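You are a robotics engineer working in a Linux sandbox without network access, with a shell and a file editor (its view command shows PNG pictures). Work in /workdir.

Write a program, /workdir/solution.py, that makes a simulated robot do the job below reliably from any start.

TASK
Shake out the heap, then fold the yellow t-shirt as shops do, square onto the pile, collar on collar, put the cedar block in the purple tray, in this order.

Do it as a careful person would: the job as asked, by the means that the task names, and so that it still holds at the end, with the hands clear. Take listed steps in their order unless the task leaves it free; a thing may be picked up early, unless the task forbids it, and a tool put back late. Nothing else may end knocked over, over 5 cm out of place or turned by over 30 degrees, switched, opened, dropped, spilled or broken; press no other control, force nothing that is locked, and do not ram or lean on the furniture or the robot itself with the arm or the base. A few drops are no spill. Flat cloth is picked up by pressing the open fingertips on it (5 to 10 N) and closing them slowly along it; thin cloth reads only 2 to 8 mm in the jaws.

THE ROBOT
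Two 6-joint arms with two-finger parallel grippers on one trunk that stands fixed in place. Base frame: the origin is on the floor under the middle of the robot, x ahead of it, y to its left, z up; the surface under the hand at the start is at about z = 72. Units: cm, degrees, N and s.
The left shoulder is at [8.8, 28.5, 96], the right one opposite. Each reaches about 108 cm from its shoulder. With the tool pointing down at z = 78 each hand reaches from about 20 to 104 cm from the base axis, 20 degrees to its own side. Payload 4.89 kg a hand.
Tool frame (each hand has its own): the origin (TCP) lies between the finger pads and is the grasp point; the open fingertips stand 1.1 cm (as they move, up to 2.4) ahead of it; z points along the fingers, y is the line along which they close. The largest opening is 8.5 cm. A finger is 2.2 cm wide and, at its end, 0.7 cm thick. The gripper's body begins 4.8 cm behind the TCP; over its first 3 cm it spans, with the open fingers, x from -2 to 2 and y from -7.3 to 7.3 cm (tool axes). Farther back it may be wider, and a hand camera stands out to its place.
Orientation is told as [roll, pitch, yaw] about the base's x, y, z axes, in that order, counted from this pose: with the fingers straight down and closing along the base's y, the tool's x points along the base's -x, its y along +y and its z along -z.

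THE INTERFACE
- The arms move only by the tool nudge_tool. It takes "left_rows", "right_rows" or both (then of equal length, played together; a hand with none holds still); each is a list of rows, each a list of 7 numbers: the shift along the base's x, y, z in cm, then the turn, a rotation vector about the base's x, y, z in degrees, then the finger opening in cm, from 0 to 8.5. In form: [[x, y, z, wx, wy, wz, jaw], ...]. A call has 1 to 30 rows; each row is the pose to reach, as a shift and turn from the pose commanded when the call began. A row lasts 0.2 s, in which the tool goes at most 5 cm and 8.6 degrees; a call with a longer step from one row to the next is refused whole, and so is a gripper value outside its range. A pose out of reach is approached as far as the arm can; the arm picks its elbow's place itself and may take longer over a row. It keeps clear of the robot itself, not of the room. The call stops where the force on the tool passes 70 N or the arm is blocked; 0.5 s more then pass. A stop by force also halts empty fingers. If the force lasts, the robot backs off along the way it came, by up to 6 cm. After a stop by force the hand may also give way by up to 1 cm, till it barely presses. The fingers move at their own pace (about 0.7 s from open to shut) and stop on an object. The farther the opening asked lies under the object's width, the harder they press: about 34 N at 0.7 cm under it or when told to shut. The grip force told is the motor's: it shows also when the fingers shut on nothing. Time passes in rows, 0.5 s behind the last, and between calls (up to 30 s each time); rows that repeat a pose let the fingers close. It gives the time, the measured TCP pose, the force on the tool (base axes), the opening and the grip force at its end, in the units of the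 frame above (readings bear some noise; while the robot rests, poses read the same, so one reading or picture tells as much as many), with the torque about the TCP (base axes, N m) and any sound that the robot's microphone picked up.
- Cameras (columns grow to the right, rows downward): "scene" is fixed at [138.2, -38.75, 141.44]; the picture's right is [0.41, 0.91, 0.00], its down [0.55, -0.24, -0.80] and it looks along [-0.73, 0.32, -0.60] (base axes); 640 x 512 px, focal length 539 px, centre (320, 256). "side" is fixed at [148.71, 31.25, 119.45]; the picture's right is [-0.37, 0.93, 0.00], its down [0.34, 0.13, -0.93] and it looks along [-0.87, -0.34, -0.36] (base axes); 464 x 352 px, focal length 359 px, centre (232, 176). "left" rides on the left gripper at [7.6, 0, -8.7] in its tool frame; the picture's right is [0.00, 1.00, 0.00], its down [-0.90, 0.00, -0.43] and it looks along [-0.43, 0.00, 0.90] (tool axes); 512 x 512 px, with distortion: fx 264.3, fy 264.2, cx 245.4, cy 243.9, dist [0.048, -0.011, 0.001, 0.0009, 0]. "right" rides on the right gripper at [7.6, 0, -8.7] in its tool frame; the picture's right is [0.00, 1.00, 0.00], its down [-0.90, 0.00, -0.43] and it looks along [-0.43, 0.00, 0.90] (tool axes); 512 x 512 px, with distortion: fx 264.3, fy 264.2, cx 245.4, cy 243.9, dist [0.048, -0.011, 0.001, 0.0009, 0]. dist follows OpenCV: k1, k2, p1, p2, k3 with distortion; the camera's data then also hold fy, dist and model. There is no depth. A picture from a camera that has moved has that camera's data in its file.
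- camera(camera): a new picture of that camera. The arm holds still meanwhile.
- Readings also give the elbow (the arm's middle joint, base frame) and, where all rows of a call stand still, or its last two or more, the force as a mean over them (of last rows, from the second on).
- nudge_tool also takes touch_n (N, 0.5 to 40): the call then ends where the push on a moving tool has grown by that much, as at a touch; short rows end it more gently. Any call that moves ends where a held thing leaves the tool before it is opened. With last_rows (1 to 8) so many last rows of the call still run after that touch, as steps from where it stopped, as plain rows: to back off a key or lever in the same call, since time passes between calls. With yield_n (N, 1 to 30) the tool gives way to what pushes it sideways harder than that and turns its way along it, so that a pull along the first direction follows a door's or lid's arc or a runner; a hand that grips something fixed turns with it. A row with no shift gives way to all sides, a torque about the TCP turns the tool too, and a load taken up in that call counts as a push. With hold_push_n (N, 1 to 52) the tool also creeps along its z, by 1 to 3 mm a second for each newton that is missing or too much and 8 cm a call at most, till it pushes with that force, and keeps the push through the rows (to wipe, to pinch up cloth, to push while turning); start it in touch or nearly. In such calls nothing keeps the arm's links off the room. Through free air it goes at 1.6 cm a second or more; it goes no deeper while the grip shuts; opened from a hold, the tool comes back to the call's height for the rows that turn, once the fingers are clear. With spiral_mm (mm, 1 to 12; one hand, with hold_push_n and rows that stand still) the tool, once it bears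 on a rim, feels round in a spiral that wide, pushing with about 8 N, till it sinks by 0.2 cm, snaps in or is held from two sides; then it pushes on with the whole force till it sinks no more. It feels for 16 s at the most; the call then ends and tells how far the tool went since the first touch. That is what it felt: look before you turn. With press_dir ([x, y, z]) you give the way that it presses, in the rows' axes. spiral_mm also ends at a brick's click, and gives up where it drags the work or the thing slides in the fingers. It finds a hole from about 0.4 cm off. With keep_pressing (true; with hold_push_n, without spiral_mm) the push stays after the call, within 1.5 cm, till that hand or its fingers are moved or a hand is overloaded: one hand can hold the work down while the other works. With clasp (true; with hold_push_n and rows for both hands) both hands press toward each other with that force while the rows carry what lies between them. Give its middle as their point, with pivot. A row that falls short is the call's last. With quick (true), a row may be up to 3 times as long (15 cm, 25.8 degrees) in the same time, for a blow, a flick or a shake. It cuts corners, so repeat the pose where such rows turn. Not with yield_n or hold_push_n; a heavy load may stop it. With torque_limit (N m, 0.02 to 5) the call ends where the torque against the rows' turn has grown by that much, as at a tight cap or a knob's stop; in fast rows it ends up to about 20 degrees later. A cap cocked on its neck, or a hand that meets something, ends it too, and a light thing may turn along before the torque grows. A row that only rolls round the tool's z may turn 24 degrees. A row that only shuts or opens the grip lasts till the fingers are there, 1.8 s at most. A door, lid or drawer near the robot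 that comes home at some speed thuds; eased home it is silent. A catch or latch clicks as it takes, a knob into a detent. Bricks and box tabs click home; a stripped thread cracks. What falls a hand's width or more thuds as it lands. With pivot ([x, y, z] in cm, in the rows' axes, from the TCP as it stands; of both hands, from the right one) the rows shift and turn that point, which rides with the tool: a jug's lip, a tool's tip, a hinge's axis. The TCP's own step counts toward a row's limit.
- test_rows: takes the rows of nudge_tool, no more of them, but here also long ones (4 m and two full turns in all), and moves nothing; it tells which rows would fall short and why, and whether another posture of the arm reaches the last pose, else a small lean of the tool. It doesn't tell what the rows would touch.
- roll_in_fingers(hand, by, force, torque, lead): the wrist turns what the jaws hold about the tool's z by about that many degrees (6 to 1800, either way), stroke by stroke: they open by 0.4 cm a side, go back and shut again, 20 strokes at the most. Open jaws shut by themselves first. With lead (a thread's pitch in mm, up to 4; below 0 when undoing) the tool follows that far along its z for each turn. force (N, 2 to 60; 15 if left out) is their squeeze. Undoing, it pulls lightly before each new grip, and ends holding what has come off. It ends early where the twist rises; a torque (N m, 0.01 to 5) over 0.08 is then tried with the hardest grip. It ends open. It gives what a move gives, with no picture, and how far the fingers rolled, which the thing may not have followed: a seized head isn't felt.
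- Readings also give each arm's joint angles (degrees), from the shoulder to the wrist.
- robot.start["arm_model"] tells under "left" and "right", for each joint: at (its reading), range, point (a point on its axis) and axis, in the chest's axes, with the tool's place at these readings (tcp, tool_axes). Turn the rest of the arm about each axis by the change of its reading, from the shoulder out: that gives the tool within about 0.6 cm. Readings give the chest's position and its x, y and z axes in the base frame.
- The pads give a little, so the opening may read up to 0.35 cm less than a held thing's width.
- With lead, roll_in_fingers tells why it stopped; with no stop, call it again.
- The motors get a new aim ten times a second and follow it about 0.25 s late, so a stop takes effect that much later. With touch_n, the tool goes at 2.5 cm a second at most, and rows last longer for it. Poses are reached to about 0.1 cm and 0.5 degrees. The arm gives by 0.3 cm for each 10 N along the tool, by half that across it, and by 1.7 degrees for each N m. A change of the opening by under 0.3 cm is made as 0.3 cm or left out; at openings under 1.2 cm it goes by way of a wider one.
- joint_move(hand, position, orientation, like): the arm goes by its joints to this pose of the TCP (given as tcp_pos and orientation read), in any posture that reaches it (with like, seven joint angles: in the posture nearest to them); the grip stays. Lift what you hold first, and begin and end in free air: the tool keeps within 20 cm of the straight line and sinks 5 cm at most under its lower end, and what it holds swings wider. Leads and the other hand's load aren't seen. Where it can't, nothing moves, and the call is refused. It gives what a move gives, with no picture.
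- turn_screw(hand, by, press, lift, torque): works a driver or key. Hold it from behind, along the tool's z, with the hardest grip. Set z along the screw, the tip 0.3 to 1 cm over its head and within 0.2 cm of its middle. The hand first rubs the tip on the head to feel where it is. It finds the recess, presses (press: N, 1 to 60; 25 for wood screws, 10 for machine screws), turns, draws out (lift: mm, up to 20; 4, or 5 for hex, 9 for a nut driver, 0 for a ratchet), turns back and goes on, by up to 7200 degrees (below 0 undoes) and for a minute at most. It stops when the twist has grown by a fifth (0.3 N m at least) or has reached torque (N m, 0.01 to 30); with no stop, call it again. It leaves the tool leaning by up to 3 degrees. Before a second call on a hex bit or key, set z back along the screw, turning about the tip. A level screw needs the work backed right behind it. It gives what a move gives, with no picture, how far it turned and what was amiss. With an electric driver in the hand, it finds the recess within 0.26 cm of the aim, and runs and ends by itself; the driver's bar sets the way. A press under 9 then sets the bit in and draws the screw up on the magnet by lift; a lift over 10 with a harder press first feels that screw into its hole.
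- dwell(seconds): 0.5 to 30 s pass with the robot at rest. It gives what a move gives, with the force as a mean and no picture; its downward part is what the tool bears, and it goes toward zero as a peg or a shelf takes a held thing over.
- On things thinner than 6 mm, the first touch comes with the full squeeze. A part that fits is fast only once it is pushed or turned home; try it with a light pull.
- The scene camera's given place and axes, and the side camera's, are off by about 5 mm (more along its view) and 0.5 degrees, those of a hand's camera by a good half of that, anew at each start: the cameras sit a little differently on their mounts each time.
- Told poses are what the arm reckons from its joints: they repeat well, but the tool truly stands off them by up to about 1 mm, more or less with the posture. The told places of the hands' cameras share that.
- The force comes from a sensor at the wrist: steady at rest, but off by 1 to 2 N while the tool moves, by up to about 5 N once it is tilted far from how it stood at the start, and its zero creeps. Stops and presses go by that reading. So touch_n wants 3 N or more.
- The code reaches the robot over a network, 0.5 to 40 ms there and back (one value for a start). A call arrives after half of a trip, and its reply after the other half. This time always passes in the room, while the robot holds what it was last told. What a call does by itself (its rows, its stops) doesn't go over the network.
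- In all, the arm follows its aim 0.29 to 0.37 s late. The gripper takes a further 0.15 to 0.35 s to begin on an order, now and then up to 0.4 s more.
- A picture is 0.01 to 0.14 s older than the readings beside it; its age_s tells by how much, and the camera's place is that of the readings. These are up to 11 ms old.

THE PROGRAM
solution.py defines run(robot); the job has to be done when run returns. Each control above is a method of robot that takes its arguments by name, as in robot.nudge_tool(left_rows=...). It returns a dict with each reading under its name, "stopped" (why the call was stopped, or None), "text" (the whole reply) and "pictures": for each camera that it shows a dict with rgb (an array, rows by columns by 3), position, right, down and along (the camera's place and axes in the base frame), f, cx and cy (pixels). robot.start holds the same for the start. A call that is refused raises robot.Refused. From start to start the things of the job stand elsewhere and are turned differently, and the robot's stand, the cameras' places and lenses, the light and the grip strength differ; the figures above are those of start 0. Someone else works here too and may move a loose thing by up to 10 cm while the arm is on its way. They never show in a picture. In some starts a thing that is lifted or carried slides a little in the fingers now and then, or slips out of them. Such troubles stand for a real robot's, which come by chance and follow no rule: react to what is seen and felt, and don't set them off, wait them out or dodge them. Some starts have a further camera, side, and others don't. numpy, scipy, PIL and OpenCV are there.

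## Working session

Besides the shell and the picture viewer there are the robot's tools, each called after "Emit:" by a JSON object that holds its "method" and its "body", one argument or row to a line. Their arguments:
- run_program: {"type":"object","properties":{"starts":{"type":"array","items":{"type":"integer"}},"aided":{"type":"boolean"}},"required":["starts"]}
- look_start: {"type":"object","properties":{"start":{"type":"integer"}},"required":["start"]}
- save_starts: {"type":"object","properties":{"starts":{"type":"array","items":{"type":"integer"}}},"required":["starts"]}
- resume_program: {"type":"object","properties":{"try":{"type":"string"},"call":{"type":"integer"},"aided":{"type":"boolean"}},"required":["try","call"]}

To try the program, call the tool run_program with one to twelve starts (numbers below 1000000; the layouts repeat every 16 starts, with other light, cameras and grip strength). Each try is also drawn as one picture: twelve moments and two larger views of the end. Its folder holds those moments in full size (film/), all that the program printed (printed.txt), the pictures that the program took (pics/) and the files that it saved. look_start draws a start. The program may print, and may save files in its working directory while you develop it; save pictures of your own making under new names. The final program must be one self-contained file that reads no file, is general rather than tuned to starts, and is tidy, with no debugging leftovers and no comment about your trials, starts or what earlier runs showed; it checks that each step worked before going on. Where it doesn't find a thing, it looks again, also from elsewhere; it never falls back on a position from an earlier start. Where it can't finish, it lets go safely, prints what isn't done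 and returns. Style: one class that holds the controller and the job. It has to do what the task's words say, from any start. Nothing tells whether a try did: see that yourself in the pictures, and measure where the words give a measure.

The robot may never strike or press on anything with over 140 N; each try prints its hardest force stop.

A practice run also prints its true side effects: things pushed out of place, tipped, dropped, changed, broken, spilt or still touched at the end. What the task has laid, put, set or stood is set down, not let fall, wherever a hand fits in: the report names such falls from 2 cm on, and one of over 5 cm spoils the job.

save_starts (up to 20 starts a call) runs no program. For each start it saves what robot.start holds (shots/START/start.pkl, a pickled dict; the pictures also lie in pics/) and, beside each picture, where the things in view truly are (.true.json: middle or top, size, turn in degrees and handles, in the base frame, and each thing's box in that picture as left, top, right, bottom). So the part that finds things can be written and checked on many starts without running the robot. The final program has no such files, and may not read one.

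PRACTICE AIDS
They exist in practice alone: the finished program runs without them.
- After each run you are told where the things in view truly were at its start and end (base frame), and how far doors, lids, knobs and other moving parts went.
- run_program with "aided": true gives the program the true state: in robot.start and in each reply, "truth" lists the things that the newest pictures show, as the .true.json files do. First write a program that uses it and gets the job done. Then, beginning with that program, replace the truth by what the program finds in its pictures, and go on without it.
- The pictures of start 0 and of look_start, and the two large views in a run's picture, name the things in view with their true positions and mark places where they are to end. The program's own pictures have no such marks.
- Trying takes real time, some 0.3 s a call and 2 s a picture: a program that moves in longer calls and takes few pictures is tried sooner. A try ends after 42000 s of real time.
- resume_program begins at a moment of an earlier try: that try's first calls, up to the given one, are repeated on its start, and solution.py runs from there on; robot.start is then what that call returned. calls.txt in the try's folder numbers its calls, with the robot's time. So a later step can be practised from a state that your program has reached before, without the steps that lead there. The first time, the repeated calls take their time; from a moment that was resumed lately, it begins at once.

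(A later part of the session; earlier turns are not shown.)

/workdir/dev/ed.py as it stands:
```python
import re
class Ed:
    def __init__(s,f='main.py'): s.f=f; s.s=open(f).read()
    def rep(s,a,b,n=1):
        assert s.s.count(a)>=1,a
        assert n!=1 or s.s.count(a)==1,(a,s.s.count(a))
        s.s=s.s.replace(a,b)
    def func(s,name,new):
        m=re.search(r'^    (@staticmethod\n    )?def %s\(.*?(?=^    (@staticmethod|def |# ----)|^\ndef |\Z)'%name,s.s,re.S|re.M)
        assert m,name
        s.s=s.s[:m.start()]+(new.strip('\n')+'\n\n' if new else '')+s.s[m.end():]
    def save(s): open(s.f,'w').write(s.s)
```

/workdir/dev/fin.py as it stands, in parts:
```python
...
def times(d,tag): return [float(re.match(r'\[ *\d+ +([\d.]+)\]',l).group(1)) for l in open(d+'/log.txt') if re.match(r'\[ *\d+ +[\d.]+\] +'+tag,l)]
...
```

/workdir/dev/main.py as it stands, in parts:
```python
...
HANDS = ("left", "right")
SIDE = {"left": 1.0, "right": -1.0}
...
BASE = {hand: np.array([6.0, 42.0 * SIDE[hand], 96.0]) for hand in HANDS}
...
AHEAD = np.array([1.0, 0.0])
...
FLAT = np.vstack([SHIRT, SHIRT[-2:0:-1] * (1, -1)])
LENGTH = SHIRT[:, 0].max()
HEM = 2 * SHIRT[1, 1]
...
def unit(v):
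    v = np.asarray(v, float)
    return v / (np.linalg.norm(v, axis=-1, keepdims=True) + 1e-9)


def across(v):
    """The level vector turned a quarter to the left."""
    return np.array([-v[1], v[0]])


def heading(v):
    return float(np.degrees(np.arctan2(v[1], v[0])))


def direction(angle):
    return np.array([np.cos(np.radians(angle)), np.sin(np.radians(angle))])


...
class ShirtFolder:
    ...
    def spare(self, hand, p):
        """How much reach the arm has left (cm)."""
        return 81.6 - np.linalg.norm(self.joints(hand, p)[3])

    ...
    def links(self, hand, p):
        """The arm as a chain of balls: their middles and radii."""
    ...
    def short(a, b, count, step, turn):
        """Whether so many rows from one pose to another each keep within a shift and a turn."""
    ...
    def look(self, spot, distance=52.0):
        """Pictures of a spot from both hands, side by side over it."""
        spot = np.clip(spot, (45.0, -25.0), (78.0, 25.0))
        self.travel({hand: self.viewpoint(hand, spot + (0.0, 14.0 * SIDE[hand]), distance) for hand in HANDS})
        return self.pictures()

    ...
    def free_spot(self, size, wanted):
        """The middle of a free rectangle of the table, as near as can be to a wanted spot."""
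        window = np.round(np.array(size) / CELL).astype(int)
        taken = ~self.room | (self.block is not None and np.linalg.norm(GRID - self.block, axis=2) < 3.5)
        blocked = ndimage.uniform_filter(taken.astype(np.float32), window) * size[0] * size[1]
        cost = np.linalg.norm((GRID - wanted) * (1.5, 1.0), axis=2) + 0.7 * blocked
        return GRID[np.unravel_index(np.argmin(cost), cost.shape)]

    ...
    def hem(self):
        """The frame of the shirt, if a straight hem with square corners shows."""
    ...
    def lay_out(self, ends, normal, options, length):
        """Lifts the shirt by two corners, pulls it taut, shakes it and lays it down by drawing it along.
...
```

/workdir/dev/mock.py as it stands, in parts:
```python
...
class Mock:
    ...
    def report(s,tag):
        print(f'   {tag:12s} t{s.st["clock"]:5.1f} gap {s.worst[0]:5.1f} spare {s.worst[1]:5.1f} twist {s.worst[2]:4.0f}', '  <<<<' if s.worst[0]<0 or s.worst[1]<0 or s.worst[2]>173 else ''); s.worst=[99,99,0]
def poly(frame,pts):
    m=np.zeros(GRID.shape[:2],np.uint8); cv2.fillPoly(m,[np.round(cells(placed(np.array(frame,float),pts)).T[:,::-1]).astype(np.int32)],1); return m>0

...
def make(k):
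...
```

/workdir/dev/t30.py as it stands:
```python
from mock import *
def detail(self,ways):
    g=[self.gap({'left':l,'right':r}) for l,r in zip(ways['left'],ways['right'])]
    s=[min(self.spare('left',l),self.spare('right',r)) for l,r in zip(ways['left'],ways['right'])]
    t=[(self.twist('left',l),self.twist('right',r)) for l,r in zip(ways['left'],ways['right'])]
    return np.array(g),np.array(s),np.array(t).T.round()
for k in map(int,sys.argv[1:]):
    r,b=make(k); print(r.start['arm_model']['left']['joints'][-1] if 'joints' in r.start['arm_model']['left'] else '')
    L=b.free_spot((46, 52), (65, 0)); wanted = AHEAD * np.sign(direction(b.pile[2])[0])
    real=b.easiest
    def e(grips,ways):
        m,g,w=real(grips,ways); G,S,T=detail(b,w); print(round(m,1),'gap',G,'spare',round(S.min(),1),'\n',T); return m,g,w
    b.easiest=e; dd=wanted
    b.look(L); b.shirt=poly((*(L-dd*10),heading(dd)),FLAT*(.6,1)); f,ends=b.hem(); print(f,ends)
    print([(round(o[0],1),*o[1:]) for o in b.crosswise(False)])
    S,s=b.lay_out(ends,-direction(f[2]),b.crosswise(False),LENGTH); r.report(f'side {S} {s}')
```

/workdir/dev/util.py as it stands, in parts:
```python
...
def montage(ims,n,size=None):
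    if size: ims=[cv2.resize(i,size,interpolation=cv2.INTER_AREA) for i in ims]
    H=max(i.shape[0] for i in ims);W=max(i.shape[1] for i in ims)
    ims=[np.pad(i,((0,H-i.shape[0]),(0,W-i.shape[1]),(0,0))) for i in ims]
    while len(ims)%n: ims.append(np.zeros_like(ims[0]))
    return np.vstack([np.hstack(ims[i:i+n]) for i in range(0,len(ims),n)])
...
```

```bash
cd /workdir/dev; cp main.py main_024.py; cat > e40.py <<'E'
from ed import Ed
e=Ed()
e.rep("ROUNDS = 9","ROUNDS = 13")
e.func('crosswise','''
    def crosswise(self, turn_over):
        """The options for laying the shirt crosswise, with more merit if it is turned over as asked.

        To turn it over, the arms need more room at the end of the way, which they get by a shift or a slant.
        """
        options = []
        for side, (flip, slant) in itertools.product((1.0, -1.0), ((False, 0.0), (True, 0.0), (True, 13.0))):
            middle = self.free_spot((35 + 0.6 * slant, 47), (60.0, -side * (9.0 if flip else 2.0)))
            options.append((-5.0 * (flip != turn_over) - 0.1 * middle[1] * side - slant / 10, middle,
                            direction(side * (90 + slant)), flip))
        return options
''')
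e.rep('''        begin, end = length / 2 - 1.0, -spots[far][0] - 1.0
''','''        begin, end = length / 2 - 0.7 + 0.3 * direction(self.pile[2]) @ AHEAD, -spots[far][0] - 1.0
''')
e.rep('''short += 0.2 * (SIDE[far] * across(AHEAD) if abs(short[1]) < 1.2 else unit(BASE[far][:2] - touch))''','''short += 0.2 * unit(BASE[far][:2] - touch)''')
e.save()
E
python e40.py; python t30.py 210 | grep gap; for k in 208 209 210 211 212 213 217 218 221; do python t5.py $k 208 208 208 208 2>&1 | head -22 | sed -n '1p;6,22p' | awk '/^[0-9]+\.[0-9]/{exit} {print}' > /tmp/m$k.txt & done; wait; cat /tmp/m2*.txt
```

```text
   start        t  2.1 gap  33.5 spare  25.2 twist   22 
-2.2 gap [21.6 19.7  2.7 -2.2  3.5  7.5 10.8 11.7 12.3] spare 0.9 
-0.9 gap [24.4 25.3 15.3 15.7 17.8 12.5  2.8 -0.9  1.1] spare 2.3 
3.1 gap [24.4 25.8 18.4 16.9 19.2 20.1 11.4  6.9  3.1] spare 3.1 
-2.1 gap [21.6 19.5  2.7 -2.1  3.6  7.5 10.8 11.7 12.3] spare 0.9 
1.1 gap [24.4 25.3 14.9 14.4 16.8 17.7  6.8  1.1  2.5] spare 2.4 
6.8 gap [24.4 25.8 17.7 15.9 18.2 21.5 14.9 10.8  6.8] spare 2.4 
-2.2 gap [21.6 19.7  2.7 -2.2  3.5  7.5 10.8 11.7 12.3] spare 0.9 
-0.9 gap [24.4 25.3 15.3 15.7 17.8 12.5  2.8 -0.9  1.1] spare 2.3 
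3.1 gap [24.4 25.8 18.4 16.9 19.2 20.1 11.4  6.9  3.1] spare 3.1 
-2.1 gap [21.6 19.5  2.7 -2.1  3.6  7.5 10.8 11.7 12.3] spare 0.9 
1.1 gap [24.4 25.3 14.9 14.4 16.8 17.7  6.8  1.1  2.5] spare 2.4 
6.8 gap [24.4 25.8 17.7 15.9 18.2 21.5 14.9 10.8  6.8] spare 2.4 
   side [60.  9.] [-0.2 -1. ] t 28.0 gap   6.3 spare   2.3 twist  147 
208
   sleeves [-1. -0.] t 38.3 gap  14.3 spare   2.3 twist   24 
   side [57.5  9. ] [-0.2 -1. ] t 64.4 gap   5.6 spare   2.3 twist  147 
     final False [65.  0.] [-1. -0.] t 89.1 gap   6.0 spare   2.3 twist  125 
     final True [60.  -1.8] [-0.2  1. ] t115.0 gap   1.0 spare   2.6 twist  115 
       then [65.  0.] [-1. -0.] t139.7 gap   4.6 spare   2.3 twist  126 
   side [60.  2.] [ 0. -1.] t167.4 gap   4.2 spare   2.8 twist  120 
     final False [65.  0.] [-1. -0.] t192.3 gap   2.1 spare   2.3 twist  126 
     final True [60.  -1.8] [-0.2  1. ] t217.8 gap   2.8 spare   0.8 twist  117 
       then [65.  0.] [-1. -0.] t242.5 gap   4.9 spare   2.3 twist  126 
   look         t246.8 gap  12.7 spare  13.9 twist  116 
   fold         t258.1 gap   5.4 spare   1.3 twist   46 
   fold         t271.9 gap   4.5 spare   0.7 twist   46 
   fold         t287.5 gap   4.4 spare   0.7 twist   79 
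   carry        t311.8 gap   7.2 spare   0.6 twist  114 
209
   sleeves [1. 0.] t 41.3 gap  14.3 spare   2.6 twist   23 
   side [60.   9.8] [ 0. -1.] t 67.2 gap   5.7 spare   1.3 twist  121 
     final False [65.   8.8] [1. 0.] t 93.5 gap   3.0 spare   3.5 twist  110 
     final True [60.   9.8] [ 0. -1.] t117.4 gap   2.0 spare   2.6 twist   51 
       then [65.   8.8] [1. 0.] t143.7 gap   3.0 spare   3.5 twist  110 
   side [60.   9.8] [0. 1.] t167.6 gap   2.0 spare   0.7 twist  123 
     final False [65.   8.8] [1. 0.] t195.4 gap   6.9 spare   0.5 twist   97 
     final True [60.   9.8] [-0.2 -1. ] t221.0 gap   2.2 spare   0.5 twist  123 
       then [65.   8.8] [1. 0.] t247.7 gap   2.3 spare   4.6 twist  117 
   look         t250.2 gap  12.7 spare   3.6 twist   40 
   fold         t261.5 gap   3.0 spare   0.6 twist   38 
   fold         t275.3 gap   1.1 spare   0.6 twist   48 
   fold         t291.1 gap   4.3 spare   0.6 twist   82 
   carry        t317.1 gap   2.8 spare   0.6 twist  105 
210
   sleeves [-1. -0.] t 39.1 gap  14.3 spare   2.3 twist   24 
   side [60.  9.] [-0.2 -1. ] t 65.2 gap   6.3 spare   2.3 twist  147 
     final False [65.  0.] [-1. -0.] t 89.9 gap   5.9 spare   2.3 twist  125 
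     final True [60. -2.] [-0.2  1. ] t115.8 gap   1.0 spare   2.5 twist  115 
       then [65.  0.] [-1. -0.] t140.5 gap   4.7 spare   2.3 twist  126 
   side [60.  2.] [ 0. -1.] t168.2 gap   4.2 spare   2.8 twist  120 
     final False [65.  0.] [-1. -0.] t193.1 gap   2.1 spare   2.3 twist  126 
     final True [60. -2.] [-0.2  1. ] t218.6 gap   2.9 spare   0.8 twist  117 
       then [65.  0.] [-1. -0.] t243.3 gap   5.0 spare   2.3 twist  126 
   look         t247.6 gap  12.7 spare  13.9 twist  116 
   fold         t258.9 gap   5.4 spare   1.3 twist   46 
   fold         t272.7 gap   4.5 spare   0.7 twist   46 
   fold         t288.3 gap   4.4 spare   0.7 twist   79 
   carry        t313.3 gap   3.6 spare   0.6 twist  110 
211
   sleeves [1. 0.] t 40.1 gap  14.3 spare   7.5 twist   25 
   side [60.  2.] [ 0. -1.] t 65.8 gap   4.2 spare   2.8 twist  119 
     final False [65.  0.] [1. 0.] t 92.1 gap   2.1 spare   0.8 twist  105 
     final True [62.2 -8. ] [-0.2  1. ] t115.6 gap   3.1 spare   0.8 twist   75 
       then [65.  0.] [1. 0.] t142.3 gap   2.4 spare   2.7 twist  117 
   side [62.2  9. ] [-0.2 -1. ] t168.6 gap   6.8 spare   2.2 twist  146 
     final False [65.  0.] [1. 0.] t195.3 gap   2.3 spare   3.3 twist  117 
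     final True [62.2 -8. ] [-0.2  1. ] t219.4 gap   1.0 spare   1.3 twist   87 
       then [65.  0.] [1. 0.] t246.1 gap   2.4 spare   2.7 twist  117 
   look         t248.6 gap  12.7 spare   6.9 twist   34 
   fold         t259.9 gap   2.0 spare   0.6 twist   44 
   fold         t273.7 gap   2.1 spare   0.7 twist   43 
   fold         t289.5 gap   4.3 spare   0.6 twist   76 
   carry        t316.3 gap   2.0 spare   0.6 twist  114 
212
   sleeves [1. 0.] t 41.3 gap  14.3 spare   6.3 twist   21 
   side [60.  2.] [ 0. -1.] t 67.0 gap   4.2 spare   2.8 twist  123 
     final False [65.   0.2] [1. 0.] t 93.3 gap   2.1 spare   0.8 twist  105 
     final True [60.   1.2] [-0.2  1. ] t117.0 gap   1.6 spare   0.8 twist   75 
       then [65.   0.2] [1. 0.] t143.9 gap   2.6 spare   0.5 twist  110 
   side [60.   7.8] [-0.2 -1. ] t170.2 gap   5.6 spare   2.4 twist  149 
     final False [65.   0.2] [1. 0.] t196.9 gap   2.5 spare   4.1 twist  116 
     final True [60.   1.2] [-0.2  1. ] t221.0 gap   1.0 spare   1.8 twist   87 
       then [65.   0.2] [1. 0.] t247.9 gap   2.6 spare   0.5 twist  110 
   look         t250.4 gap  12.7 spare   6.9 twist   34 
   fold         t261.7 gap   2.1 spare   0.6 twist   43 
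   fold         t275.5 gap   2.0 spare   0.6 twist   44 
   fold         t291.3 gap   4.3 spare   0.8 twist   76 
   carry        t317.1 gap   2.2 spare   0.6 twist  134 
213
   sleeves [-1. -0.] t 38.5 gap  14.3 spare   2.5 twist   23 
   side [60.  9.] [-0.2 -1. ] t 64.6 gap   6.3 spare   2.3 twist  151 
     final False [65.   2.2] [-1. -0.] t 89.3 gap   5.9 spare   2.2 twist  127 
     final True [60.   2.8] [ 0. -1.] t115.0 gap   3.9 spare   2.8 twist  118 
       then [65.   2.2] [-1. -0.] t139.9 gap   2.1 spare   2.3 twist  128 
   side [60.   2.8] [ 0. -1.] t167.6 gap   4.3 spare   2.8 twist  125 
     final False [65.   2.2] [-1. -0.] t192.5 gap   2.1 spare   2.3 twist  128 
     final True [60.  3.] [-0.2  1. ] t218.0 gap   1.1 spare   0.8 twist  119 
       then [65.   2.2] [-1. -0.] t242.7 gap   3.1 spare   2.2 twist  124 
   look         t247.0 gap  12.7 spare  13.1 twist  113 
   fold         t258.3 gap   5.2 spare   2.7 twist   47 
   fold         t272.1 gap   4.2 spare   0.7 twist   45 
   fold         t287.7 gap   4.4 spare   0.6 twist   80 
   carry        t312.5 gap   7.2 spare   0.6 twist  106 
217
   sleeves [-1. -0.] t 39.3 gap  14.3 spare   2.4 twist   24 
   side [60.  9.] [-0.2 -1. ] t 65.4 gap   6.3 spare   2.3 twist  146 
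     final False [65.  0.] [-1. -0.] t 90.1 gap   5.9 spare   2.3 twist  125 
     final True [59.5 -2.2] [-0.2  1. ] t115.8 gap   1.0 spare   2.6 twist  115 
       then [65.  0.] [-1. -0.] t140.5 gap   4.8 spare   2.3 twist  126 
   side [60.  2.] [ 0. -1.] t168.2 gap   4.2 spare   2.8 twist  120 
     final False [65.  0.] [-1. -0.] t193.1 gap   2.1 spare   2.3 twist  126 
     final True [59.5 -2.2] [-0.2  1. ] t218.6 gap   2.8 spare   0.8 twist  117 
       then [65.  0.] [-1. -0.] t243.3 gap   5.0 spare   2.3 twist  126 
   look         t247.6 gap  12.7 spare  13.9 twist  116 
   fold         t258.9 gap   5.4 spare   1.3 twist   46 
   fold         t272.7 gap   4.5 spare   0.7 twist   46 
   fold         t288.3 gap   4.4 spare   0.7 twist   79 
   carry        t312.3 gap   7.2 spare   0.6 twist  110 
218
   sleeves [1. 0.] t 43.6 gap  14.3 spare   4.7 twist   28 
   side [65. -3.] [0. 1.] t 69.5 gap   4.1 spare   2.8 twist  126 
     final False [70.5 -2. ] [1. 0.] t 95.7 gap   2.1 spare   0.7 twist   65 
     final True [68.8 -3. ] [-0.2 -1. ] t120.3 gap   2.0 spare   0.6 twist   62 
       then [70.5 -2. ] [1. 0.] t148.3 gap   0.7 spare   0.5 twist  113 
   side [65. -3.] [ 0. -1.] t173.0 gap   0.5 spare   0.7 twist  130 
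     final False [70.5 -2. ] [1. 0.] t200.8 gap   5.2 spare   0.6 twist  104 
     final True [65. -6.] [0. 1.] t225.2 gap   2.1 spare   0.5 twist   56 
       then [70.5 -2. ] [1. 0.] t252.4 gap   2.5 spare   0.5 twist  108 
   look         t254.9 gap  12.7 spare   1.2 twist   38 
   fold         t266.2 gap   1.5 spare   0.7 twist   42 
   fold         t280.0 gap   1.7 spare   0.8 twist   40 
   fold         t296.7 gap   4.4 spare   0.5 twist   80 
   carry        t322.7 gap   4.4 spare   0.6 twist  103 
221
   sleeves [1. 0.] t 40.3 gap  14.3 spare   5.2 twist   24 
   side [62.8  2. ] [ 0. -1.] t 66.2 gap   3.9 spare   2.8 twist  120 
     final False [68.2  0. ] [1. 0.] t 91.5 gap   2.0 spare   0.5 twist   63 
     final True [62.8 -9. ] [0. 1.] t115.0 gap   2.6 spare   0.6 twist   62 
       then [68.2  0. ] [1. 0.] t141.3 gap   4.4 spare   1.9 twist  109 
   side [60.  13.5] [-0.2 -1. ] t168.0 gap   8.9 spare   2.1 twist  146 
     final False [68.2  0. ] [1. 0.] t194.7 gap   1.8 spare   4.5 twist  119 
     final True [66.5 -9. ] [-0.2  1. ] t219.0 gap   1.0 spare   2.3 twist   92 
       then [68.2  0. ] [1. 0.] t245.7 gap   2.1 spare   0.9 twist  119 
   look         t248.2 gap  12.7 spare   3.9 twist   35 
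   fold         t259.5 gap   2.0 spare   0.6 twist   42 
   fold         t273.3 gap   2.0 spare   0.8 twist   42 
   fold         t289.1 gap   4.4 spare   0.7 twist   77 
   carry        t315.5 gap   2.9 spare   0.6 twist  113 
```

```bash
cd /workdir/dev; cat > t31.py <<'E'
from mock import *
N='upper fore w1 w2 hand palm lens fing'.split()
def which(self,poses):
    (p, r), (q, s) = (self.links(hand, poses[hand]) for hand in HANDS)
    D=np.linalg.norm(p[:, None] - q[None], axis=2) - r[:, None] - s[None]; i,j=np.unravel_index(D.argmin(),D.shape)
    return round(D.min(),1),N[i//12],i%12,p[i],N[j//12],j%12,q[j]
for k in map(int,sys.argv[1:]):
    r,b=make(k)
    L=b.free_spot((46, 52), (65, 0)); wanted = AHEAD * np.sign(direction(b.pile[2])[0])
    real=b.margin
    def m(w):
        print('plan')
        for l,rr in list(zip(w['left'],w['right']))[5:8]: print('  ',l,rr,*which(b,{'left':l,'right':rr}), round(b.spare('left',l),1), round(b.spare('right',rr),1))
        return real(w)
    b.margin=m
    for dd in (wanted,-wanted):
        b.look(L); b.shirt=poly((*(L-dd*10),heading(dd)),FLAT*(.6,1)); f,ends=b.hem(); print(f,ends)
        S,s=b.lay_out(ends,-direction(f[2]),b.crosswise(False)[3:4],LENGTH); r.report(f'side {S} {s}')
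E
python t31.py 210 | cut -c1-220 | sed -n '1,20p;34,50p'
```

```text
   start        t  2.1 gap  33.5 spare  25.2 twist   22 
[ 74.9   0.7 179.9] [[ 74.9 -14.7]
 [ 74.9  16.1]]
plan
   [  76.    13.2  119.  -137.    -8.2    3.4    0. ] [ 44.   13.2 119.  -44.3   0.    0.    0. ] 2.7 upper 11 [ 25.9  23.8 131.6] lens 1 [ 38.6  18.5 131.7] 4.5 7.0
   [  76.    24.4  116.8 -137.     0.     0.     0. ] [ 44.   24.4 116.8 -44.3  -3.7  -6.5   0. ] -2.1 upper 11 [ 28.8  26.8 131.3] lens 11 [ 37.6  28.1 131.4] 4.3 4.5
   [  76.    20.2  108.1 -137.     0.     0.     0. ] [ 44.   20.2 108.1 -44.3   0.    0.    0. ] 3.6 upper 11 [ 27.2  25.6 131.7] lens 11 [ 38.6  25.5 122.6] 8.4 8.7
plan
   [  76.    13.2  119.  -137.    -8.2    3.4    0. ] [ 44.   13.2 119.  135.7   0.    0.    0. ] 7.2 w2 0 [ 61.5  17.  143.7] w2 11 [ 44.7  13.9 145.7] 4.5 7.0
   [  76.    24.4  116.8 -137.     0.     0.     0. ] [ 44.   24.4 116.8 135.7  -3.7  -6.5   0. ] 3.2 upper 11 [ 28.8  26.8 131.3] hand 9 [ 43.   22.6 132.3] 4.3 4.5
   [  76.    20.2  108.1 -137.     0.     0.     0. ] [ 44.   20.2 108.1 135.7   0.    0.    0. ] 3.8 upper 11 [ 27.2  25.6 131.7] w1 11 [ 36.6  13.5 134.8] 8.4 8.7
plan
   [ 76.   13.2 119.   43.   -8.2   3.4   0. ] [ 44.   13.2 119.  -44.3   0.    0.    0. ] 2.7 upper 11 [ 25.9  23.8 131.6] lens 1 [ 38.6  18.5 131.7] 4.5 7.0
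   [ 76.   24.4 116.8  43.    0.    0.    0. ] [ 44.   24.4 116.8 -44.3  -3.7  -6.5   0. ] -2.1 upper 11 [ 28.8  26.8 131.3] lens 11 [ 37.6  28.1 131.4] 4.3 4.5
   [ 76.   20.2 108.1  43.    0.    0.    0. ] [ 44.   20.2 108.1 -44.3   0.    0.    0. ] 3.6 upper 11 [ 27.2  25.6 131.7] lens 11 [ 38.6  25.5 122.6] 8.4 8.7
plan
   [ 76.   13.2 119.   43.   -8.2   3.4   0. ] [ 44.   13.2 119.  135.7   0.    0.    0. ] 7.2 w2 0 [ 61.5  17.  143.7] w2 11 [ 44.7  13.9 145.7] 4.5 7.0
   [ 76.   24.4 116.8  43.    0.    0.    0. ] [ 44.   24.4 116.8 135.7  -3.7  -6.5   0. ] 3.2 upper 11 [ 28.8  26.8 131.3] hand 9 [ 43.   22.6 132.3] 4.3 4.5
   [ 76.   20.2 108.1  43.    0.    0.    0. ] [ 44.   20.2 108.1 135.7   0.    0.    0. ] 3.8 upper 11 [ 27.2  25.6 131.7] w1 11 [ 36.6  13.5 134.8] 8.4 8.7
plan
   [ 76.   24.4 116.8  43.    0.    0.    0. ] [ 44.   24.4 116.8 135.7  -3.7  -6.5   0. ] 3.2 upper 11 [ 28.8  26.8 131.3] hand 9 [ 43.   22.6 132.3] 4.3 4.5
   [ 76.   20.2 108.1  43.    0.    0.    0. ] [ 44.   20.2 108.1 135.7   0.    0.    0. ] 3.8 upper 11 [ 27.2  25.6 131.7] w1 11 [ 36.6  13.5 134.8] 8.4 8.7
   side [60.  2.] [ 0. -1.] t 25.6 gap   2.1 spare   1.7 twist  133 
[55.1  0.7  0. ] [[ 55.1  16.1]
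 [ 55.1 -14.7]]
plan
   [ 44.   13.2 119.  -43.6   0.    0.    0. ] [ 76.   13.2 119.   43.8 -24.7 -19.4   0. ] 7.8 hand 8 [ 44.   13.2 136. ] w1 11 [ 57.    1.4 136.6] 20.4 4.5
   [ 44.   24.4 116.8 -43.6   0.    0.    0. ] [ 76.   24.4 116.8  43.8 -31.5 -29.9   0. ] 10.1 hand 11 [ 44.   24.4 129.8] w1 11 [ 56.    8.6 129.4] 25.6 4.4
   [ 44.   20.2 108.1 -43.6   0.    0.    0. ] [ 76.   20.2 108.1  43.8 -20.5 -18.2   0. ] 9.3 hand 6 [ 44.   20.2 127.8] w1 11 [ 58.7   8.2 127.3] 31.5 3.7
plan
   [ 44.   13.2 119.  -43.6   0.    0.    0. ] [ 76.   13.2 119.   43.8 -24.7 -19.4   0. ] 7.8 hand 8 [ 44.   13.2 136. ] w1 11 [ 57.    1.4 136.6] 20.4 4.5
   [ 44.   24.4 116.8 -43.6   0.    0.    0. ] [ 76.   24.4 116.8  43.8 -31.5 -29.9   0. ] 10.1 hand 11 [ 44.   24.4 129.8] w1 11 [ 56.    8.6 129.4] 25.6 4.4
   [ 44.   20.2 108.1 -43.6   0.    0.    0. ] [ 76.   20.2 108.1  43.8 -20.5 -18.2   0. ] 9.3 hand 6 [ 44.   20.2 127.8] w1 11 [ 58.7   8.2 127.3] 31.5 3.7
   side [60.  2.] [ 0. -1.] t 53.3 gap   4.2 spare   0.7 twist  120 
```

```bash
cd /workdir; grep -B6 "held up" runs/019_start61/log.txt | cut -c1-250; python - <<'E'
import glob,re,numpy as np
H=[]
for f in glob.glob('runs/024*/log.txt'):
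    L=open(f).read().split('\n')
    for i,l in enumerate(L):
        if ' taut ' in l:
            a=[np.array(x.split()[:2],float) for x in re.findall(r'\| \[([^\]]*)\]',l)]
            H.append(round(np.linalg.norm(a[0]-a[1])/2,1))
print(sorted(map(float,H)))
E
```

```text
[ 1423 103.4]   lifted | [ 50.4 17. 119. 0.3 -22.7 0.1] F [-0.3, -0.4, -1.1] T [6.0, -9.0] w 0.32 j 17 16 | [ 75.1 17.2 119. 0.3 -22.9 -26.9] F [-1.0, 3.2, 1.0] T [-42.0, -6.0] w 0.44 j 32 -32
[ 1468 106.3]   taut | [ 46.6 17.1 119. 0.3 -22.7 -0. ] F [0.5, -0.4, -1.4] T [5.0, -13.0] w 0.32 j 18 18 | [ 78.8 17.2 119.1 0.5 -27.5 -29.5] F [-1.5, 3.6, 2.0] T [-50.0, 7.0] w 0.4 j 31 -31
[ 1572 113.9]     ! left hand out of reach, approached as far as the arm can: row 16 (row 16: the arm would meet the other arm; short by 3.1 cm and 4.0 degrees)
[ 1583 114.8]     ! left hand out of reach, approached as far as the arm can: row 1 (row 1: the arm would meet the other arm; short by 3.8 cm and 5.0 degrees)
[ 1596 115.7]     ! left hand out of reach, approached as far as the arm can: row 1 (row 1: the arm would meet the other arm; short by 3.1 cm and 4.0 degrees)
[ 1613 116.5]     ! left hand out of reach, approached as far as the arm can: row 1 (row 1: the arm would meet the other arm; short by 2.6 cm and 3.0 degrees)
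[ 1613 116.5] SETBACK an arm was held up: out of reach
--
[ 3389 275.5]   lifted | [ 50.2 17.3 118.9 0.4 -23.6 -0.6] F [-0.1, -0.3, -1.2] T [4.0, -11.0] w 0.32 j 17 17 | [ 75.4 17.2 119. 0.5 -22.7 -27.9] F [-1.2, 3.5, 1.3] T [-48.0, -7.0] w 0.32 j 32 -32
[ 3413 277.5]   taut | [ 47.9 17.3 119. 0.4 -23.7 -0.7] F [2.1, -0.4, -1.4] T [8.0, -21.0] w 0.32 j 18 18 | [ 77.7 17.2 118.9 0.8 -25. -29.2] F [-3.3, 3.4, 1.5] T [-48.0, 8.0] w 0.32 j 31 -31
[ 3494 284.9]     ! left hand out of reach, approached as far as the arm can: row 15 (row 15: the arm would meet the other arm; short by 0.4 cm and 1.0 degrees)
[ 3505 285.8]     ! left hand out of reach, approached as far as the arm can: row 1 (row 1: the arm would meet the other arm; short by 3.3 cm and 4.0 degrees)
[ 3518 286.7]     ! left hand out of reach, approached as far as the arm can: row 1 (row 1: the arm would meet the other arm; short by 3.6 cm and 5.0 degrees)
[ 3532 287.6]     ! left hand out of reach, approached as far as the arm can: row 1 (row 1: the arm would meet the other arm; short by 3.8 cm and 5.0 degrees)
[ 3532 287.6] SETBACK an arm was held up: out of reach
[14.0, 14.1, 14.1, 14.2, 14.2, 14.4, 14.5, 14.6, 14.6, 14.6, 14.7, 14.8, 14.8, 14.8, 14.8, 14.9, 14.9, 14.9, 14.9, 14.9, 14.9, 14.9, 14.9, 15.0, 15.0, 15.0, 15.0, 15.0, 15.0, 15.0, 15.0, 15.0, 15.0, 15.0, 15.0, 15.0, 15.1, 15.1, 15.1, 15.1, 15.1, 15.2, 15.2, 15.2, 15.2, 15.2, 15.3, 15.4, 15.4, 15.4, 15.4, 15.4, 15.4, 15.4, 15.5, 15.5, 15.5, 15.6, 15.6, 15.6, 15.7, 15.7, 15.7, 15.9, 16.2, 17.0, 17.6, 17.7, 17.8, 18.0, 18.0, 18.0, 18.2, 18.3, 18.5, 18.9, 18.9, 19.0, 19.3, 19.4, 19.5, 19.6, 21.2, 22.1, 22.9, 23.0, 23.0, 23.0, 23.0, 23.0, 23.0, 23.0, 23.0]
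```

```bash
cd /workdir/dev; cat > e41.py <<'E'
from ed import Ed
e=Ed()
e.rep("-side * (9.0 if flip else 2.0)","-side * (6.0 + 2.0 * flip)")
e.rep("stops[1:], HEM / 2 + 0.5)","stops[1:], HEM / 2 + 0.5 * flip)")
e.rep("reserve=0.6 + height / 12","reserve=0.6 + height / 10")
e.rep("-5.0 * (flip != turn_over)","-6.0 * (flip != turn_over)")
e.save()
E
python e41.py; python t30.py 210 | grep gap | head -7; for k in 208 209 210 211 212 213 217 218 221; do python t5.py $k 208 208 208 208 2>&1 | head -22 | sed -n '1p;6,22p' | awk '/^[0-9]+\.[0-9]/{exit} {print}' | grep -v -E "fold|look" > /tmp/m$k.txt & done; wait; cat /tmp/m2*.txt
```

```text
   start        t  2.1 gap  33.5 spare  25.2 twist   22 
-1.0 gap [20.6 19.   4.2 -1.   4.3  8.  10.2 10.8 11.4] spare 1.4 
-0.9 gap [24.4 25.2 14.9 15.4 17.4 12.7  2.9 -0.9  1.1] spare 2.6 
3.1 gap [24.4 25.6 18.2 16.7 19.  20.2 11.4  6.9  3.1] spare 3.3 
-1.4 gap [20.6 18.3  2.7 -1.4  2.9  6.7  9.9 10.5 11.2] spare 3.6 
0.8 gap [24.4 25.1 14.7 14.3 16.6 17.1  6.2  0.8  2.4] spare 2.5 
6.2 gap [24.4 25.6 17.6 15.8 18.2 21.5 14.3 10.3  6.2] spare 2.5 
208
   sleeves [-1. -0.] t 38.3 gap  14.3 spare   3.1 twist   24 
   side [57.5  8. ] [-0.2 -1. ] t 64.4 gap   5.0 spare   2.9 twist  147 
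     final False [65.  0.] [-1. -0.] t 89.1 gap   5.9 spare   3.1 twist  125 
     final True [60.  -1.8] [-0.2  1. ] t115.0 gap   1.0 spare   3.1 twist  115 
       then [65.  0.] [-1. -0.] t139.7 gap   4.6 spare   3.1 twist  126 
   side [60.  6.] [ 0. -1.] t167.6 gap   5.3 spare   3.2 twist  120 
     final False [65.  0.] [-1. -0.] t192.5 gap   2.5 spare   3.0 twist  126 
     final True [60.  -1.8] [-0.2  1. ] t218.0 gap   2.8 spare   1.6 twist  117 
       then [65.  0.] [-1. -0.] t242.7 gap   4.9 spare   3.1 twist  126 
   carry        t312.0 gap   7.2 spare   0.6 twist  114 
209
   sleeves [1. 0.] t 41.3 gap  14.3 spare   2.6 twist   23 
   side [60.   9.8] [ 0. -1.] t 67.2 gap   5.6 spare   1.3 twist  121 
     final False [65.   8.8] [1. 0.] t 93.5 gap   3.0 spare   3.5 twist  110 
     final True [60.   9.8] [ 0. -1.] t117.4 gap   1.8 spare   3.1 twist   51 
       then [65.   8.8] [1. 0.] t143.7 gap   3.0 spare   3.5 twist  110 
   side [69.8 -6. ] [0. 1.] t167.4 gap   3.5 spare   0.7 twist  136 
     final False [65.   8.8] [1. 0.] t195.0 gap   3.5 spare   0.6 twist  109 
     final True [60.   9.8] [-0.2 -1. ] t220.6 gap   2.2 spare   0.6 twist  111 
       then [65.   8.8] [1. 0.] t247.3 gap   2.3 spare   5.0 twist  117 
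   carry        t316.7 gap   2.8 spare   0.6 twist  105 
210
   sleeves [-1. -0.] t 39.1 gap  14.3 spare   3.1 twist   24 
   side [60.  8.] [-0.2 -1. ] t 65.2 gap   5.8 spare   3.0 twist  147 
     final False [65.  0.] [-1. -0.] t 89.9 gap   5.8 spare   3.1 twist  125 
     final True [60. -2.] [-0.2  1. ] t115.8 gap   1.0 spare   2.0 twist  115 
       then [65.  0.] [-1. -0.] t140.5 gap   4.7 spare   3.1 twist  126 
   side [60.  6.] [ 0. -1.] t168.4 gap   5.3 spare   3.2 twist  120 
     final False [65.  0.] [-1. -0.] t193.3 gap   2.5 spare   3.0 twist  126 
     final True [60. -2.] [-0.2  1. ] t218.8 gap   2.9 spare   1.6 twist  117 
       then [65.  0.] [-1. -0.] t243.5 gap   5.0 spare   3.1 twist  126 
   carry        t313.5 gap   3.6 spare   0.6 twist  110 
211
   sleeves [1. 0.] t 40.1 gap  14.3 spare   7.5 twist   25 
   side [60.  6.] [ 0. -1.] t 66.0 gap   5.3 spare   3.2 twist  119 
     final False [65.  0.] [1. 0.] t 92.3 gap   2.5 spare   2.3 twist  107 
     final True [62.2 -8. ] [-0.2  1. ] t116.0 gap   3.2 spare   1.6 twist   73 
       then [65.  0.] [1. 0.] t142.7 gap   2.4 spare   3.2 twist  117 
   side [62.2 -8. ] [-0.2  1. ] t169.0 gap   6.4 spare   2.6 twist  145 
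     final False [65.  0.] [1. 0.] t195.7 gap   2.4 spare   3.2 twist  117 
     final True [62.2  8. ] [-0.2 -1. ] t219.8 gap   1.0 spare   1.6 twist   87 
       then [65.  0.] [1. 0.] t246.5 gap   2.4 spare   3.2 twist  117 
   carry        t316.7 gap   2.0 spare   0.6 twist  114 
212
   sleeves [1. 0.] t 41.3 gap  14.3 spare   6.3 twist   21 
   side [60.  6.] [ 0. -1.] t 67.2 gap   5.3 spare   3.2 twist  123 
     final False [65.   0.2] [1. 0.] t 93.5 gap   2.5 spare   2.3 twist  107 
     final True [60.   1.2] [-0.2  1. ] t117.2 gap   1.6 spare   1.6 twist   73 
       then [65.   0.2] [1. 0.] t144.1 gap   2.6 spare   0.5 twist  110 
   side [60.   1.2] [0. 1.] t168.0 gap   1.6 spare   0.6 twist  130 
     final False [65.   0.2] [1. 0.] t194.7 gap   5.2 spare   0.7 twist  101 
     final True [60.   7.8] [ 0. -1.] t218.2 gap   2.5 spare   0.6 twist   59 
       then [65.   0.2] [1. 0.] t244.5 gap   5.0 spare   3.1 twist  109 
   carry        t313.7 gap   2.2 spare   0.6 twist  134 
213
   sleeves [-1. -0.] t 38.5 gap  14.3 spare   3.2 twist   23 
   side [59.5  2.8] [0. 1.] t 62.2 gap   1.7 spare   0.7 twist  128 
     final False [65.   2.2] [-1. -0.] t 88.5 gap   3.5 spare   0.7 twist  124 
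     final True [60.  8.] [ 0. -1.] t114.7 gap   2.1 spare   0.6 twist  113 
       then [65.   2.2] [-1. -0.] t139.6 gap   3.9 spare   3.3 twist  128 
   side [60.  6.] [ 0. -1.] t167.5 gap   5.3 spare   3.2 twist  125 
     final False [65.   2.2] [-1. -0.] t192.4 gap   2.5 spare   3.3 twist  128 
     final True [60.  3.] [-0.2  1. ] t217.9 gap   1.1 spare   1.6 twist  119 
       then [65.   2.2] [-1. -0.] t242.6 gap   3.1 spare   3.0 twist  124 
   carry        t312.4 gap   7.2 spare   0.6 twist  106 
217
   sleeves [-1. -0.] t 39.3 gap  14.3 spare   3.2 twist   24 
   side [60.  8.] [-0.2 -1. ] t 65.4 gap   5.8 spare   3.0 twist  146 
     final False [65.  0.] [-1. -0.] t 90.1 gap   5.8 spare   3.1 twist  125 
     final True [59.5 -2.2] [-0.2  1. ] t116.0 gap   1.0 spare   2.0 twist  115 
       then [65.  0.] [-1. -0.] t140.7 gap   4.8 spare   3.1 twist  126 
   side [60.  6.] [ 0. -1.] t168.6 gap   5.3 spare   3.2 twist  120 
     final False [65.  0.] [-1. -0.] t193.5 gap   2.5 spare   3.0 twist  126 
     final True [59.5 -2.2] [-0.2  1. ] t219.0 gap   2.8 spare   1.6 twist  117 
       then [65.  0.] [-1. -0.] t243.7 gap   5.0 spare   3.1 twist  126 
   carry        t312.7 gap   7.2 spare   0.6 twist  110 
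218
   sleeves [1. 0.] t 43.6 gap  14.3 spare   5.4 twist   28 
   side [65. -6.] [0. 1.] t 69.5 gap   4.6 spare   3.0 twist  126 
     final False [70.5 -2. ] [1. 0.] t 96.7 gap   2.4 spare   0.5 twist  108 
     final True [68.8 -3. ] [-0.2 -1. ] t121.3 gap   1.9 spare   0.5 twist   75 
       then [70.5 -2. ] [1. 0.] t149.3 gap   0.7 spare   0.5 twist  113 
   side [65. -3.] [ 0. -1.] t174.0 gap   0.4 spare   0.7 twist  130 
     final False [70.5 -2. ] [1. 0.] t201.8 gap   5.2 spare   0.6 twist  104 
     final True [65. -6.] [0. 1.] t226.2 gap   2.1 spare   0.5 twist   56 
       then [70.5 -2. ] [1. 0.] t253.4 gap   2.5 spare   0.5 twist  108 
   carry        t323.7 gap   4.4 spare   0.6 twist  103 
221
   sleeves [1. 0.] t 40.3 gap  14.3 spare   5.5 twist   24 
   side [62.8  6. ] [ 0. -1.] t 66.2 gap   4.9 spare   3.3 twist  120 
     final False [68.2  0. ] [1. 0.] t 92.5 gap   2.5 spare   0.7 twist  108 
     final True [66.5 -8. ] [-0.2  1. ] t116.2 gap   3.1 spare   0.7 twist   72 
       then [68.2  0. ] [1. 0.] t142.9 gap   1.9 spare   0.8 twist  118 
   side [62.8  6. ] [ 0. -1.] t166.8 gap   2.1 spare   2.2 twist  137 
     final False [68.2  0. ] [1. 0.] t194.5 gap   4.2 spare   0.7 twist  108 
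     final True [66.5 -8. ] [-0.2  1. ] t218.2 gap   3.1 spare   0.7 twist   72 
       then [68.2  0. ] [1. 0.] t244.9 gap   1.9 spare   0.8 twist  118 
   carry        t314.7 gap   2.9 spare   0.6 twist  113 
```

```bash
cd /workdir/dev; cat > e42.py <<'E'
from ed import Ed
e=Ed()
e.rep("reserve=0.6 + height / 10","reserve=0.6 + height / 12")
e.func('crosswise','''
    def crosswise(self, turn_over):
        """The options for laying the shirt crosswise, with more merit if it is turned over as asked.

        Those farther out or aslant leave more room between the arms.
        """
        options, kinds = [], ((False, 0.0, 0.0), (False, 3.5, 0.0), (True, 0.0, 0.0), (True, 0.0, 13.0))
        for side, (flip, farther, slant) in itertools.product((1.0, -1.0), kinds):
            middle = self.free_spot((35 + 0.6 * slant, 47), (60.0 + farther, -side * (6.0 + 2.0 * flip)))
            merit = -6.0 * (flip != turn_over) - 0.1 * (middle[1] * side + farther + slant)
            options.append((merit, middle, direction(side * (90 + slant)), flip))
        return options
''')
e.save()
E
python e42.py; python t30.py 210 | grep gap | head -9; for k in 208 209 210 211 212 213 217 218 221; do python t5.py $k 208 208 208 208 2>&1 | head -22 | sed -n '1p;6,22p' | awk '/^[0-9]+\.[0-9]/{exit} {print}' | grep -v -E "fold|look|carry" > /tmp/m$k.txt & done; wait; cat /tmp/m2*.txt
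```

```text
   start        t  2.1 gap  33.5 spare  25.2 twist   22 
-1.1 gap [20.6 18.8  3.2 -1.1  4.3  8.  10.2 10.8 11.4] spare 1.4 
0.8 gap [20.6 19.2  4.7  0.8  2.8  7.  10.1 10.6  9.9] spare 0.8 
-0.9 gap [24.4 25.3 15.3 15.7 17.8 12.5  2.8 -0.9  1.1] spare 2.3 
3.1 gap [24.4 25.8 18.4 16.9 19.2 20.1 11.4  6.9  3.1] spare 3.1 
-1.1 gap [20.6 18.1  1.8 -1.1  2.9  6.7  9.9 10.5 11.2] spare 3.6 
-0.3 gap [20.6 18.4  4.1 -0.3  2.8  5.7  9.6 10.4 11. ] spare 0.8 
0.8 gap [24.4 25.3 14.9 14.5 16.9 16.9  6.   0.8  2.4] spare 2.2 
6.2 gap [24.4 25.8 17.8 16.1 18.4 21.7 14.2 10.3  6.2] spare 2.2 
208
   sleeves [-1. -0.] t 38.3 gap  14.3 spare   2.3 twist   24 
   side [63.5 -1.8] [0. 1.] t 62.0 gap   1.3 spare   0.7 twist  132 
     final False [65.  0.] [-1. -0.] t 88.3 gap   3.4 spare   0.7 twist  126 
     final True [60.  8.] [ 0. -1.] t114.5 gap   2.2 spare   0.6 twist  116 
       then [65.  0.] [-1. -0.] t139.4 gap   4.1 spare   2.3 twist  126 
   side [60.  6.] [ 0. -1.] t167.3 gap   5.2 spare   2.7 twist  120 
     final False [65.  0.] [-1. -0.] t192.2 gap   2.5 spare   2.3 twist  126 
     final True [60.  -1.8] [-0.2  1. ] t217.7 gap   2.8 spare   1.6 twist  117 
       then [65.  0.] [-1. -0.] t242.4 gap   4.9 spare   2.3 twist  126 
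209
   sleeves [1. 0.] t 41.3 gap  14.3 spare   2.6 twist   23 
   side [60.   9.8] [ 0. -1.] t 67.2 gap   5.7 spare   1.3 twist  121 
     final False [65.   8.8] [1. 0.] t 93.5 gap   3.0 spare   3.5 twist  110 
     final True [60.   9.8] [ 0. -1.] t117.4 gap   2.0 spare   2.6 twist   51 
       then [65.   8.8] [1. 0.] t143.7 gap   3.0 spare   3.5 twist  110 
   side [69.8 -6. ] [0. 1.] t167.4 gap   3.6 spare   0.7 twist  136 
     final False [65.   8.8] [1. 0.] t195.0 gap   3.5 spare   0.6 twist  109 
     final True [60.   9.8] [-0.2 -1. ] t220.6 gap   2.2 spare   0.6 twist  111 
       then [65.   8.8] [1. 0.] t247.3 gap   2.3 spare   4.6 twist  117 
210
   sleeves [-1. -0.] t 39.1 gap  14.3 spare   2.3 twist   24 
   side [63.5 -2. ] [0. 1.] t 62.8 gap   1.5 spare   0.7 twist  133 
     final False [65.  0.] [-1. -0.] t 89.1 gap   3.5 spare   0.7 twist  126 
     final True [60.  8.] [ 0. -1.] t115.3 gap   2.3 spare   0.6 twist  116 
       then [65.  0.] [-1. -0.] t140.2 gap   4.1 spare   2.3 twist  126 
   side [60.  6.] [ 0. -1.] t168.1 gap   5.2 spare   2.7 twist  120 
     final False [65.  0.] [-1. -0.] t193.0 gap   2.5 spare   2.3 twist  126 
     final True [60. -2.] [-0.2  1. ] t218.5 gap   2.9 spare   1.6 twist  117 
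       then [65.  0.] [-1. -0.] t243.2 gap   5.0 spare   2.3 twist  126 
211
   sleeves [1. 0.] t 40.1 gap  14.3 spare   7.5 twist   25 
   side [60.  6.] [ 0. -1.] t 66.0 gap   5.2 spare   2.7 twist  119 
     final False [65.  0.] [1. 0.] t 92.3 gap   2.5 spare   2.3 twist  107 
     final True [62.2 -8. ] [-0.2  1. ] t116.0 gap   3.2 spare   1.6 twist   73 
       then [65.  0.] [1. 0.] t142.7 gap   2.4 spare   2.7 twist  117 
   side [62.2 -8. ] [-0.2  1. ] t169.0 gap   6.4 spare   2.3 twist  145 
     final False [65.  0.] [1. 0.] t195.7 gap   2.4 spare   2.7 twist  117 
     final True [62.2  8. ] [-0.2 -1. ] t219.8 gap   1.0 spare   1.3 twist   87 
       then [65.  0.] [1. 0.] t246.5 gap   2.4 spare   2.7 twist  117 
212
   sleeves [1. 0.] t 41.3 gap  14.3 spare   6.3 twist   21 
   side [60.  6.] [ 0. -1.] t 67.2 gap   5.2 spare   2.7 twist  123 
     final False [65.   0.2] [1. 0.] t 93.5 gap   2.5 spare   2.3 twist  107 
     final True [60.   1.2] [-0.2  1. ] t117.2 gap   1.6 spare   1.6 twist   73 
       then [65.   0.2] [1. 0.] t144.1 gap   2.6 spare   0.5 twist  110 
   side [66.2 -6. ] [0. 1.] t168.0 gap   3.3 spare   0.6 twist  136 
     final False [65.   0.2] [1. 0.] t194.7 gap   3.9 spare   0.6 twist  107 
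     final True [60.   7.8] [ 0. -1.] t218.2 gap   2.5 spare   0.6 twist   65 
       then [65.   0.2] [1. 0.] t244.5 gap   5.2 spare   2.8 twist  109 
213
   sleeves [-1. -0.] t 38.5 gap  14.3 spare   2.5 twist   23 
   side [63.5  3. ] [0. 1.] t 62.2 gap   1.0 spare   0.7 twist  129 
     final False [65.   2.2] [-1. -0.] t 88.5 gap   3.3 spare   0.6 twist  124 
     final True [60.  8.] [ 0. -1.] t114.7 gap   2.8 spare   0.7 twist  113 
       then [65.   2.2] [-1. -0.] t139.6 gap   4.1 spare   2.3 twist  128 
   side [60.  6.] [ 0. -1.] t167.5 gap   5.2 spare   2.7 twist  125 
     final False [65.   2.2] [-1. -0.] t192.4 gap   2.5 spare   2.3 twist  128 
     final True [60.  3.] [-0.2  1. ] t217.9 gap   1.1 spare   1.6 twist  119 
       then [65.   2.2] [-1. -0.] t242.6 gap   3.1 spare   2.2 twist  124 
217
   sleeves [-1. -0.] t 39.3 gap  14.3 spare   2.4 twist   24 
   side [63.2 -2.2] [0. 1.] t 63.0 gap   1.6 spare   0.7 twist  133 
     final False [65.  0.] [-1. -0.] t 89.3 gap   3.5 spare   0.7 twist  126 
     final True [60.  8.] [ 0. -1.] t114.6 gap   2.5 spare   0.6 twist  116 
       then [65.  0.] [-1. -0.] t139.5 gap   4.1 spare   2.3 twist  126 
   side [60.  6.] [ 0. -1.] t167.4 gap   5.2 spare   2.7 twist  120 
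     final False [65.  0.] [-1. -0.] t192.3 gap   2.5 spare   2.3 twist  126 
     final True [59.5 -2.2] [-0.2  1. ] t217.8 gap   2.8 spare   1.6 twist  117 
       then [65.  0.] [-1. -0.] t242.5 gap   5.0 spare   2.3 twist  126 
218
   sleeves [1. 0.] t 43.6 gap  14.3 spare   4.7 twist   28 
   side [65. -6.] [0. 1.] t 69.5 gap   4.6 spare   2.7 twist  126 
     final False [70.5 -2. ] [1. 0.] t 96.7 gap   2.4 spare   0.5 twist  108 
     final True [68.8 -3. ] [-0.2 -1. ] t121.3 gap   1.9 spare   0.5 twist   75 
       then [70.5 -2. ] [1. 0.] t149.3 gap   0.7 spare   0.5 twist  113 
   side [65. -3.] [ 0. -1.] t174.0 gap   0.5 spare   0.7 twist  130 
     final False [70.5 -2. ] [1. 0.] t201.8 gap   5.2 spare   0.6 twist  104 
     final True [65. -6.] [0. 1.] t226.2 gap   2.1 spare   0.5 twist   56 
       then [70.5 -2. ] [1. 0.] t253.4 gap   2.5 spare   0.5 twist  108 
221
   sleeves [1. 0.] t 40.3 gap  14.3 spare   5.2 twist   24 
   side [62.8  6. ] [ 0. -1.] t 66.2 gap   5.0 spare   2.7 twist  120 
     final False [68.2  0. ] [1. 0.] t 92.5 gap   2.5 spare   0.7 twist  108 
     final True [66.5 -8. ] [-0.2  1. ] t116.2 gap   3.1 spare   0.7 twist   72 
       then [68.2  0. ] [1. 0.] t142.9 gap   2.1 spare   0.8 twist  118 
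   side [60.  13.5] [-0.2 -1. ] t169.6 gap   8.9 spare   2.1 twist  146 
     final False [68.2  0. ] [1. 0.] t196.3 gap   1.8 spare   4.5 twist  119 
     final True [66.5 -8. ] [-0.2  1. ] t220.6 gap   1.0 spare   2.2 twist   92 
       then [68.2  0. ] [1. 0.] t247.3 gap   2.1 spare   0.8 twist  118 
```

```bash
cd /workdir; python - <<'E'
import sys; sys.path.insert(0,'dev')
from fin import *
d='runs/024_start169'
fs=[]
for t in times(d,'taut')[3:9]:
    calls=[l.split() for l in open(d+'/calls.txt')]
    cams=[c for c in calls if c[3]=='camera']
    al=[f for f in sorted(glob.glob(d+'/pics/*.png')) if '/000_' not in f]
    fs.append(next(f for c,f in zip(cams[len(cams)-len(al):],al) if float(c[1])>t))
print(fs)
ims=[cv2.resize(cv2.imread(f)[:300,150:550,::-1],None,fx=1.6,fy=1.6,interpolation=cv2.INTER_CUBIC) for f in fs]
save('dev/o.png',montage(ims,3))
E
```

```text
['runs/024_start169/pics/085_side.png', 'runs/024_start169/pics/173_side.png', 'runs/024_start169/pics/188_side.png', 'runs/024_start169/pics/202_side.png', 'runs/024_start169/pics/217_side.png', 'runs/024_start169/pics/231_side.png']
```

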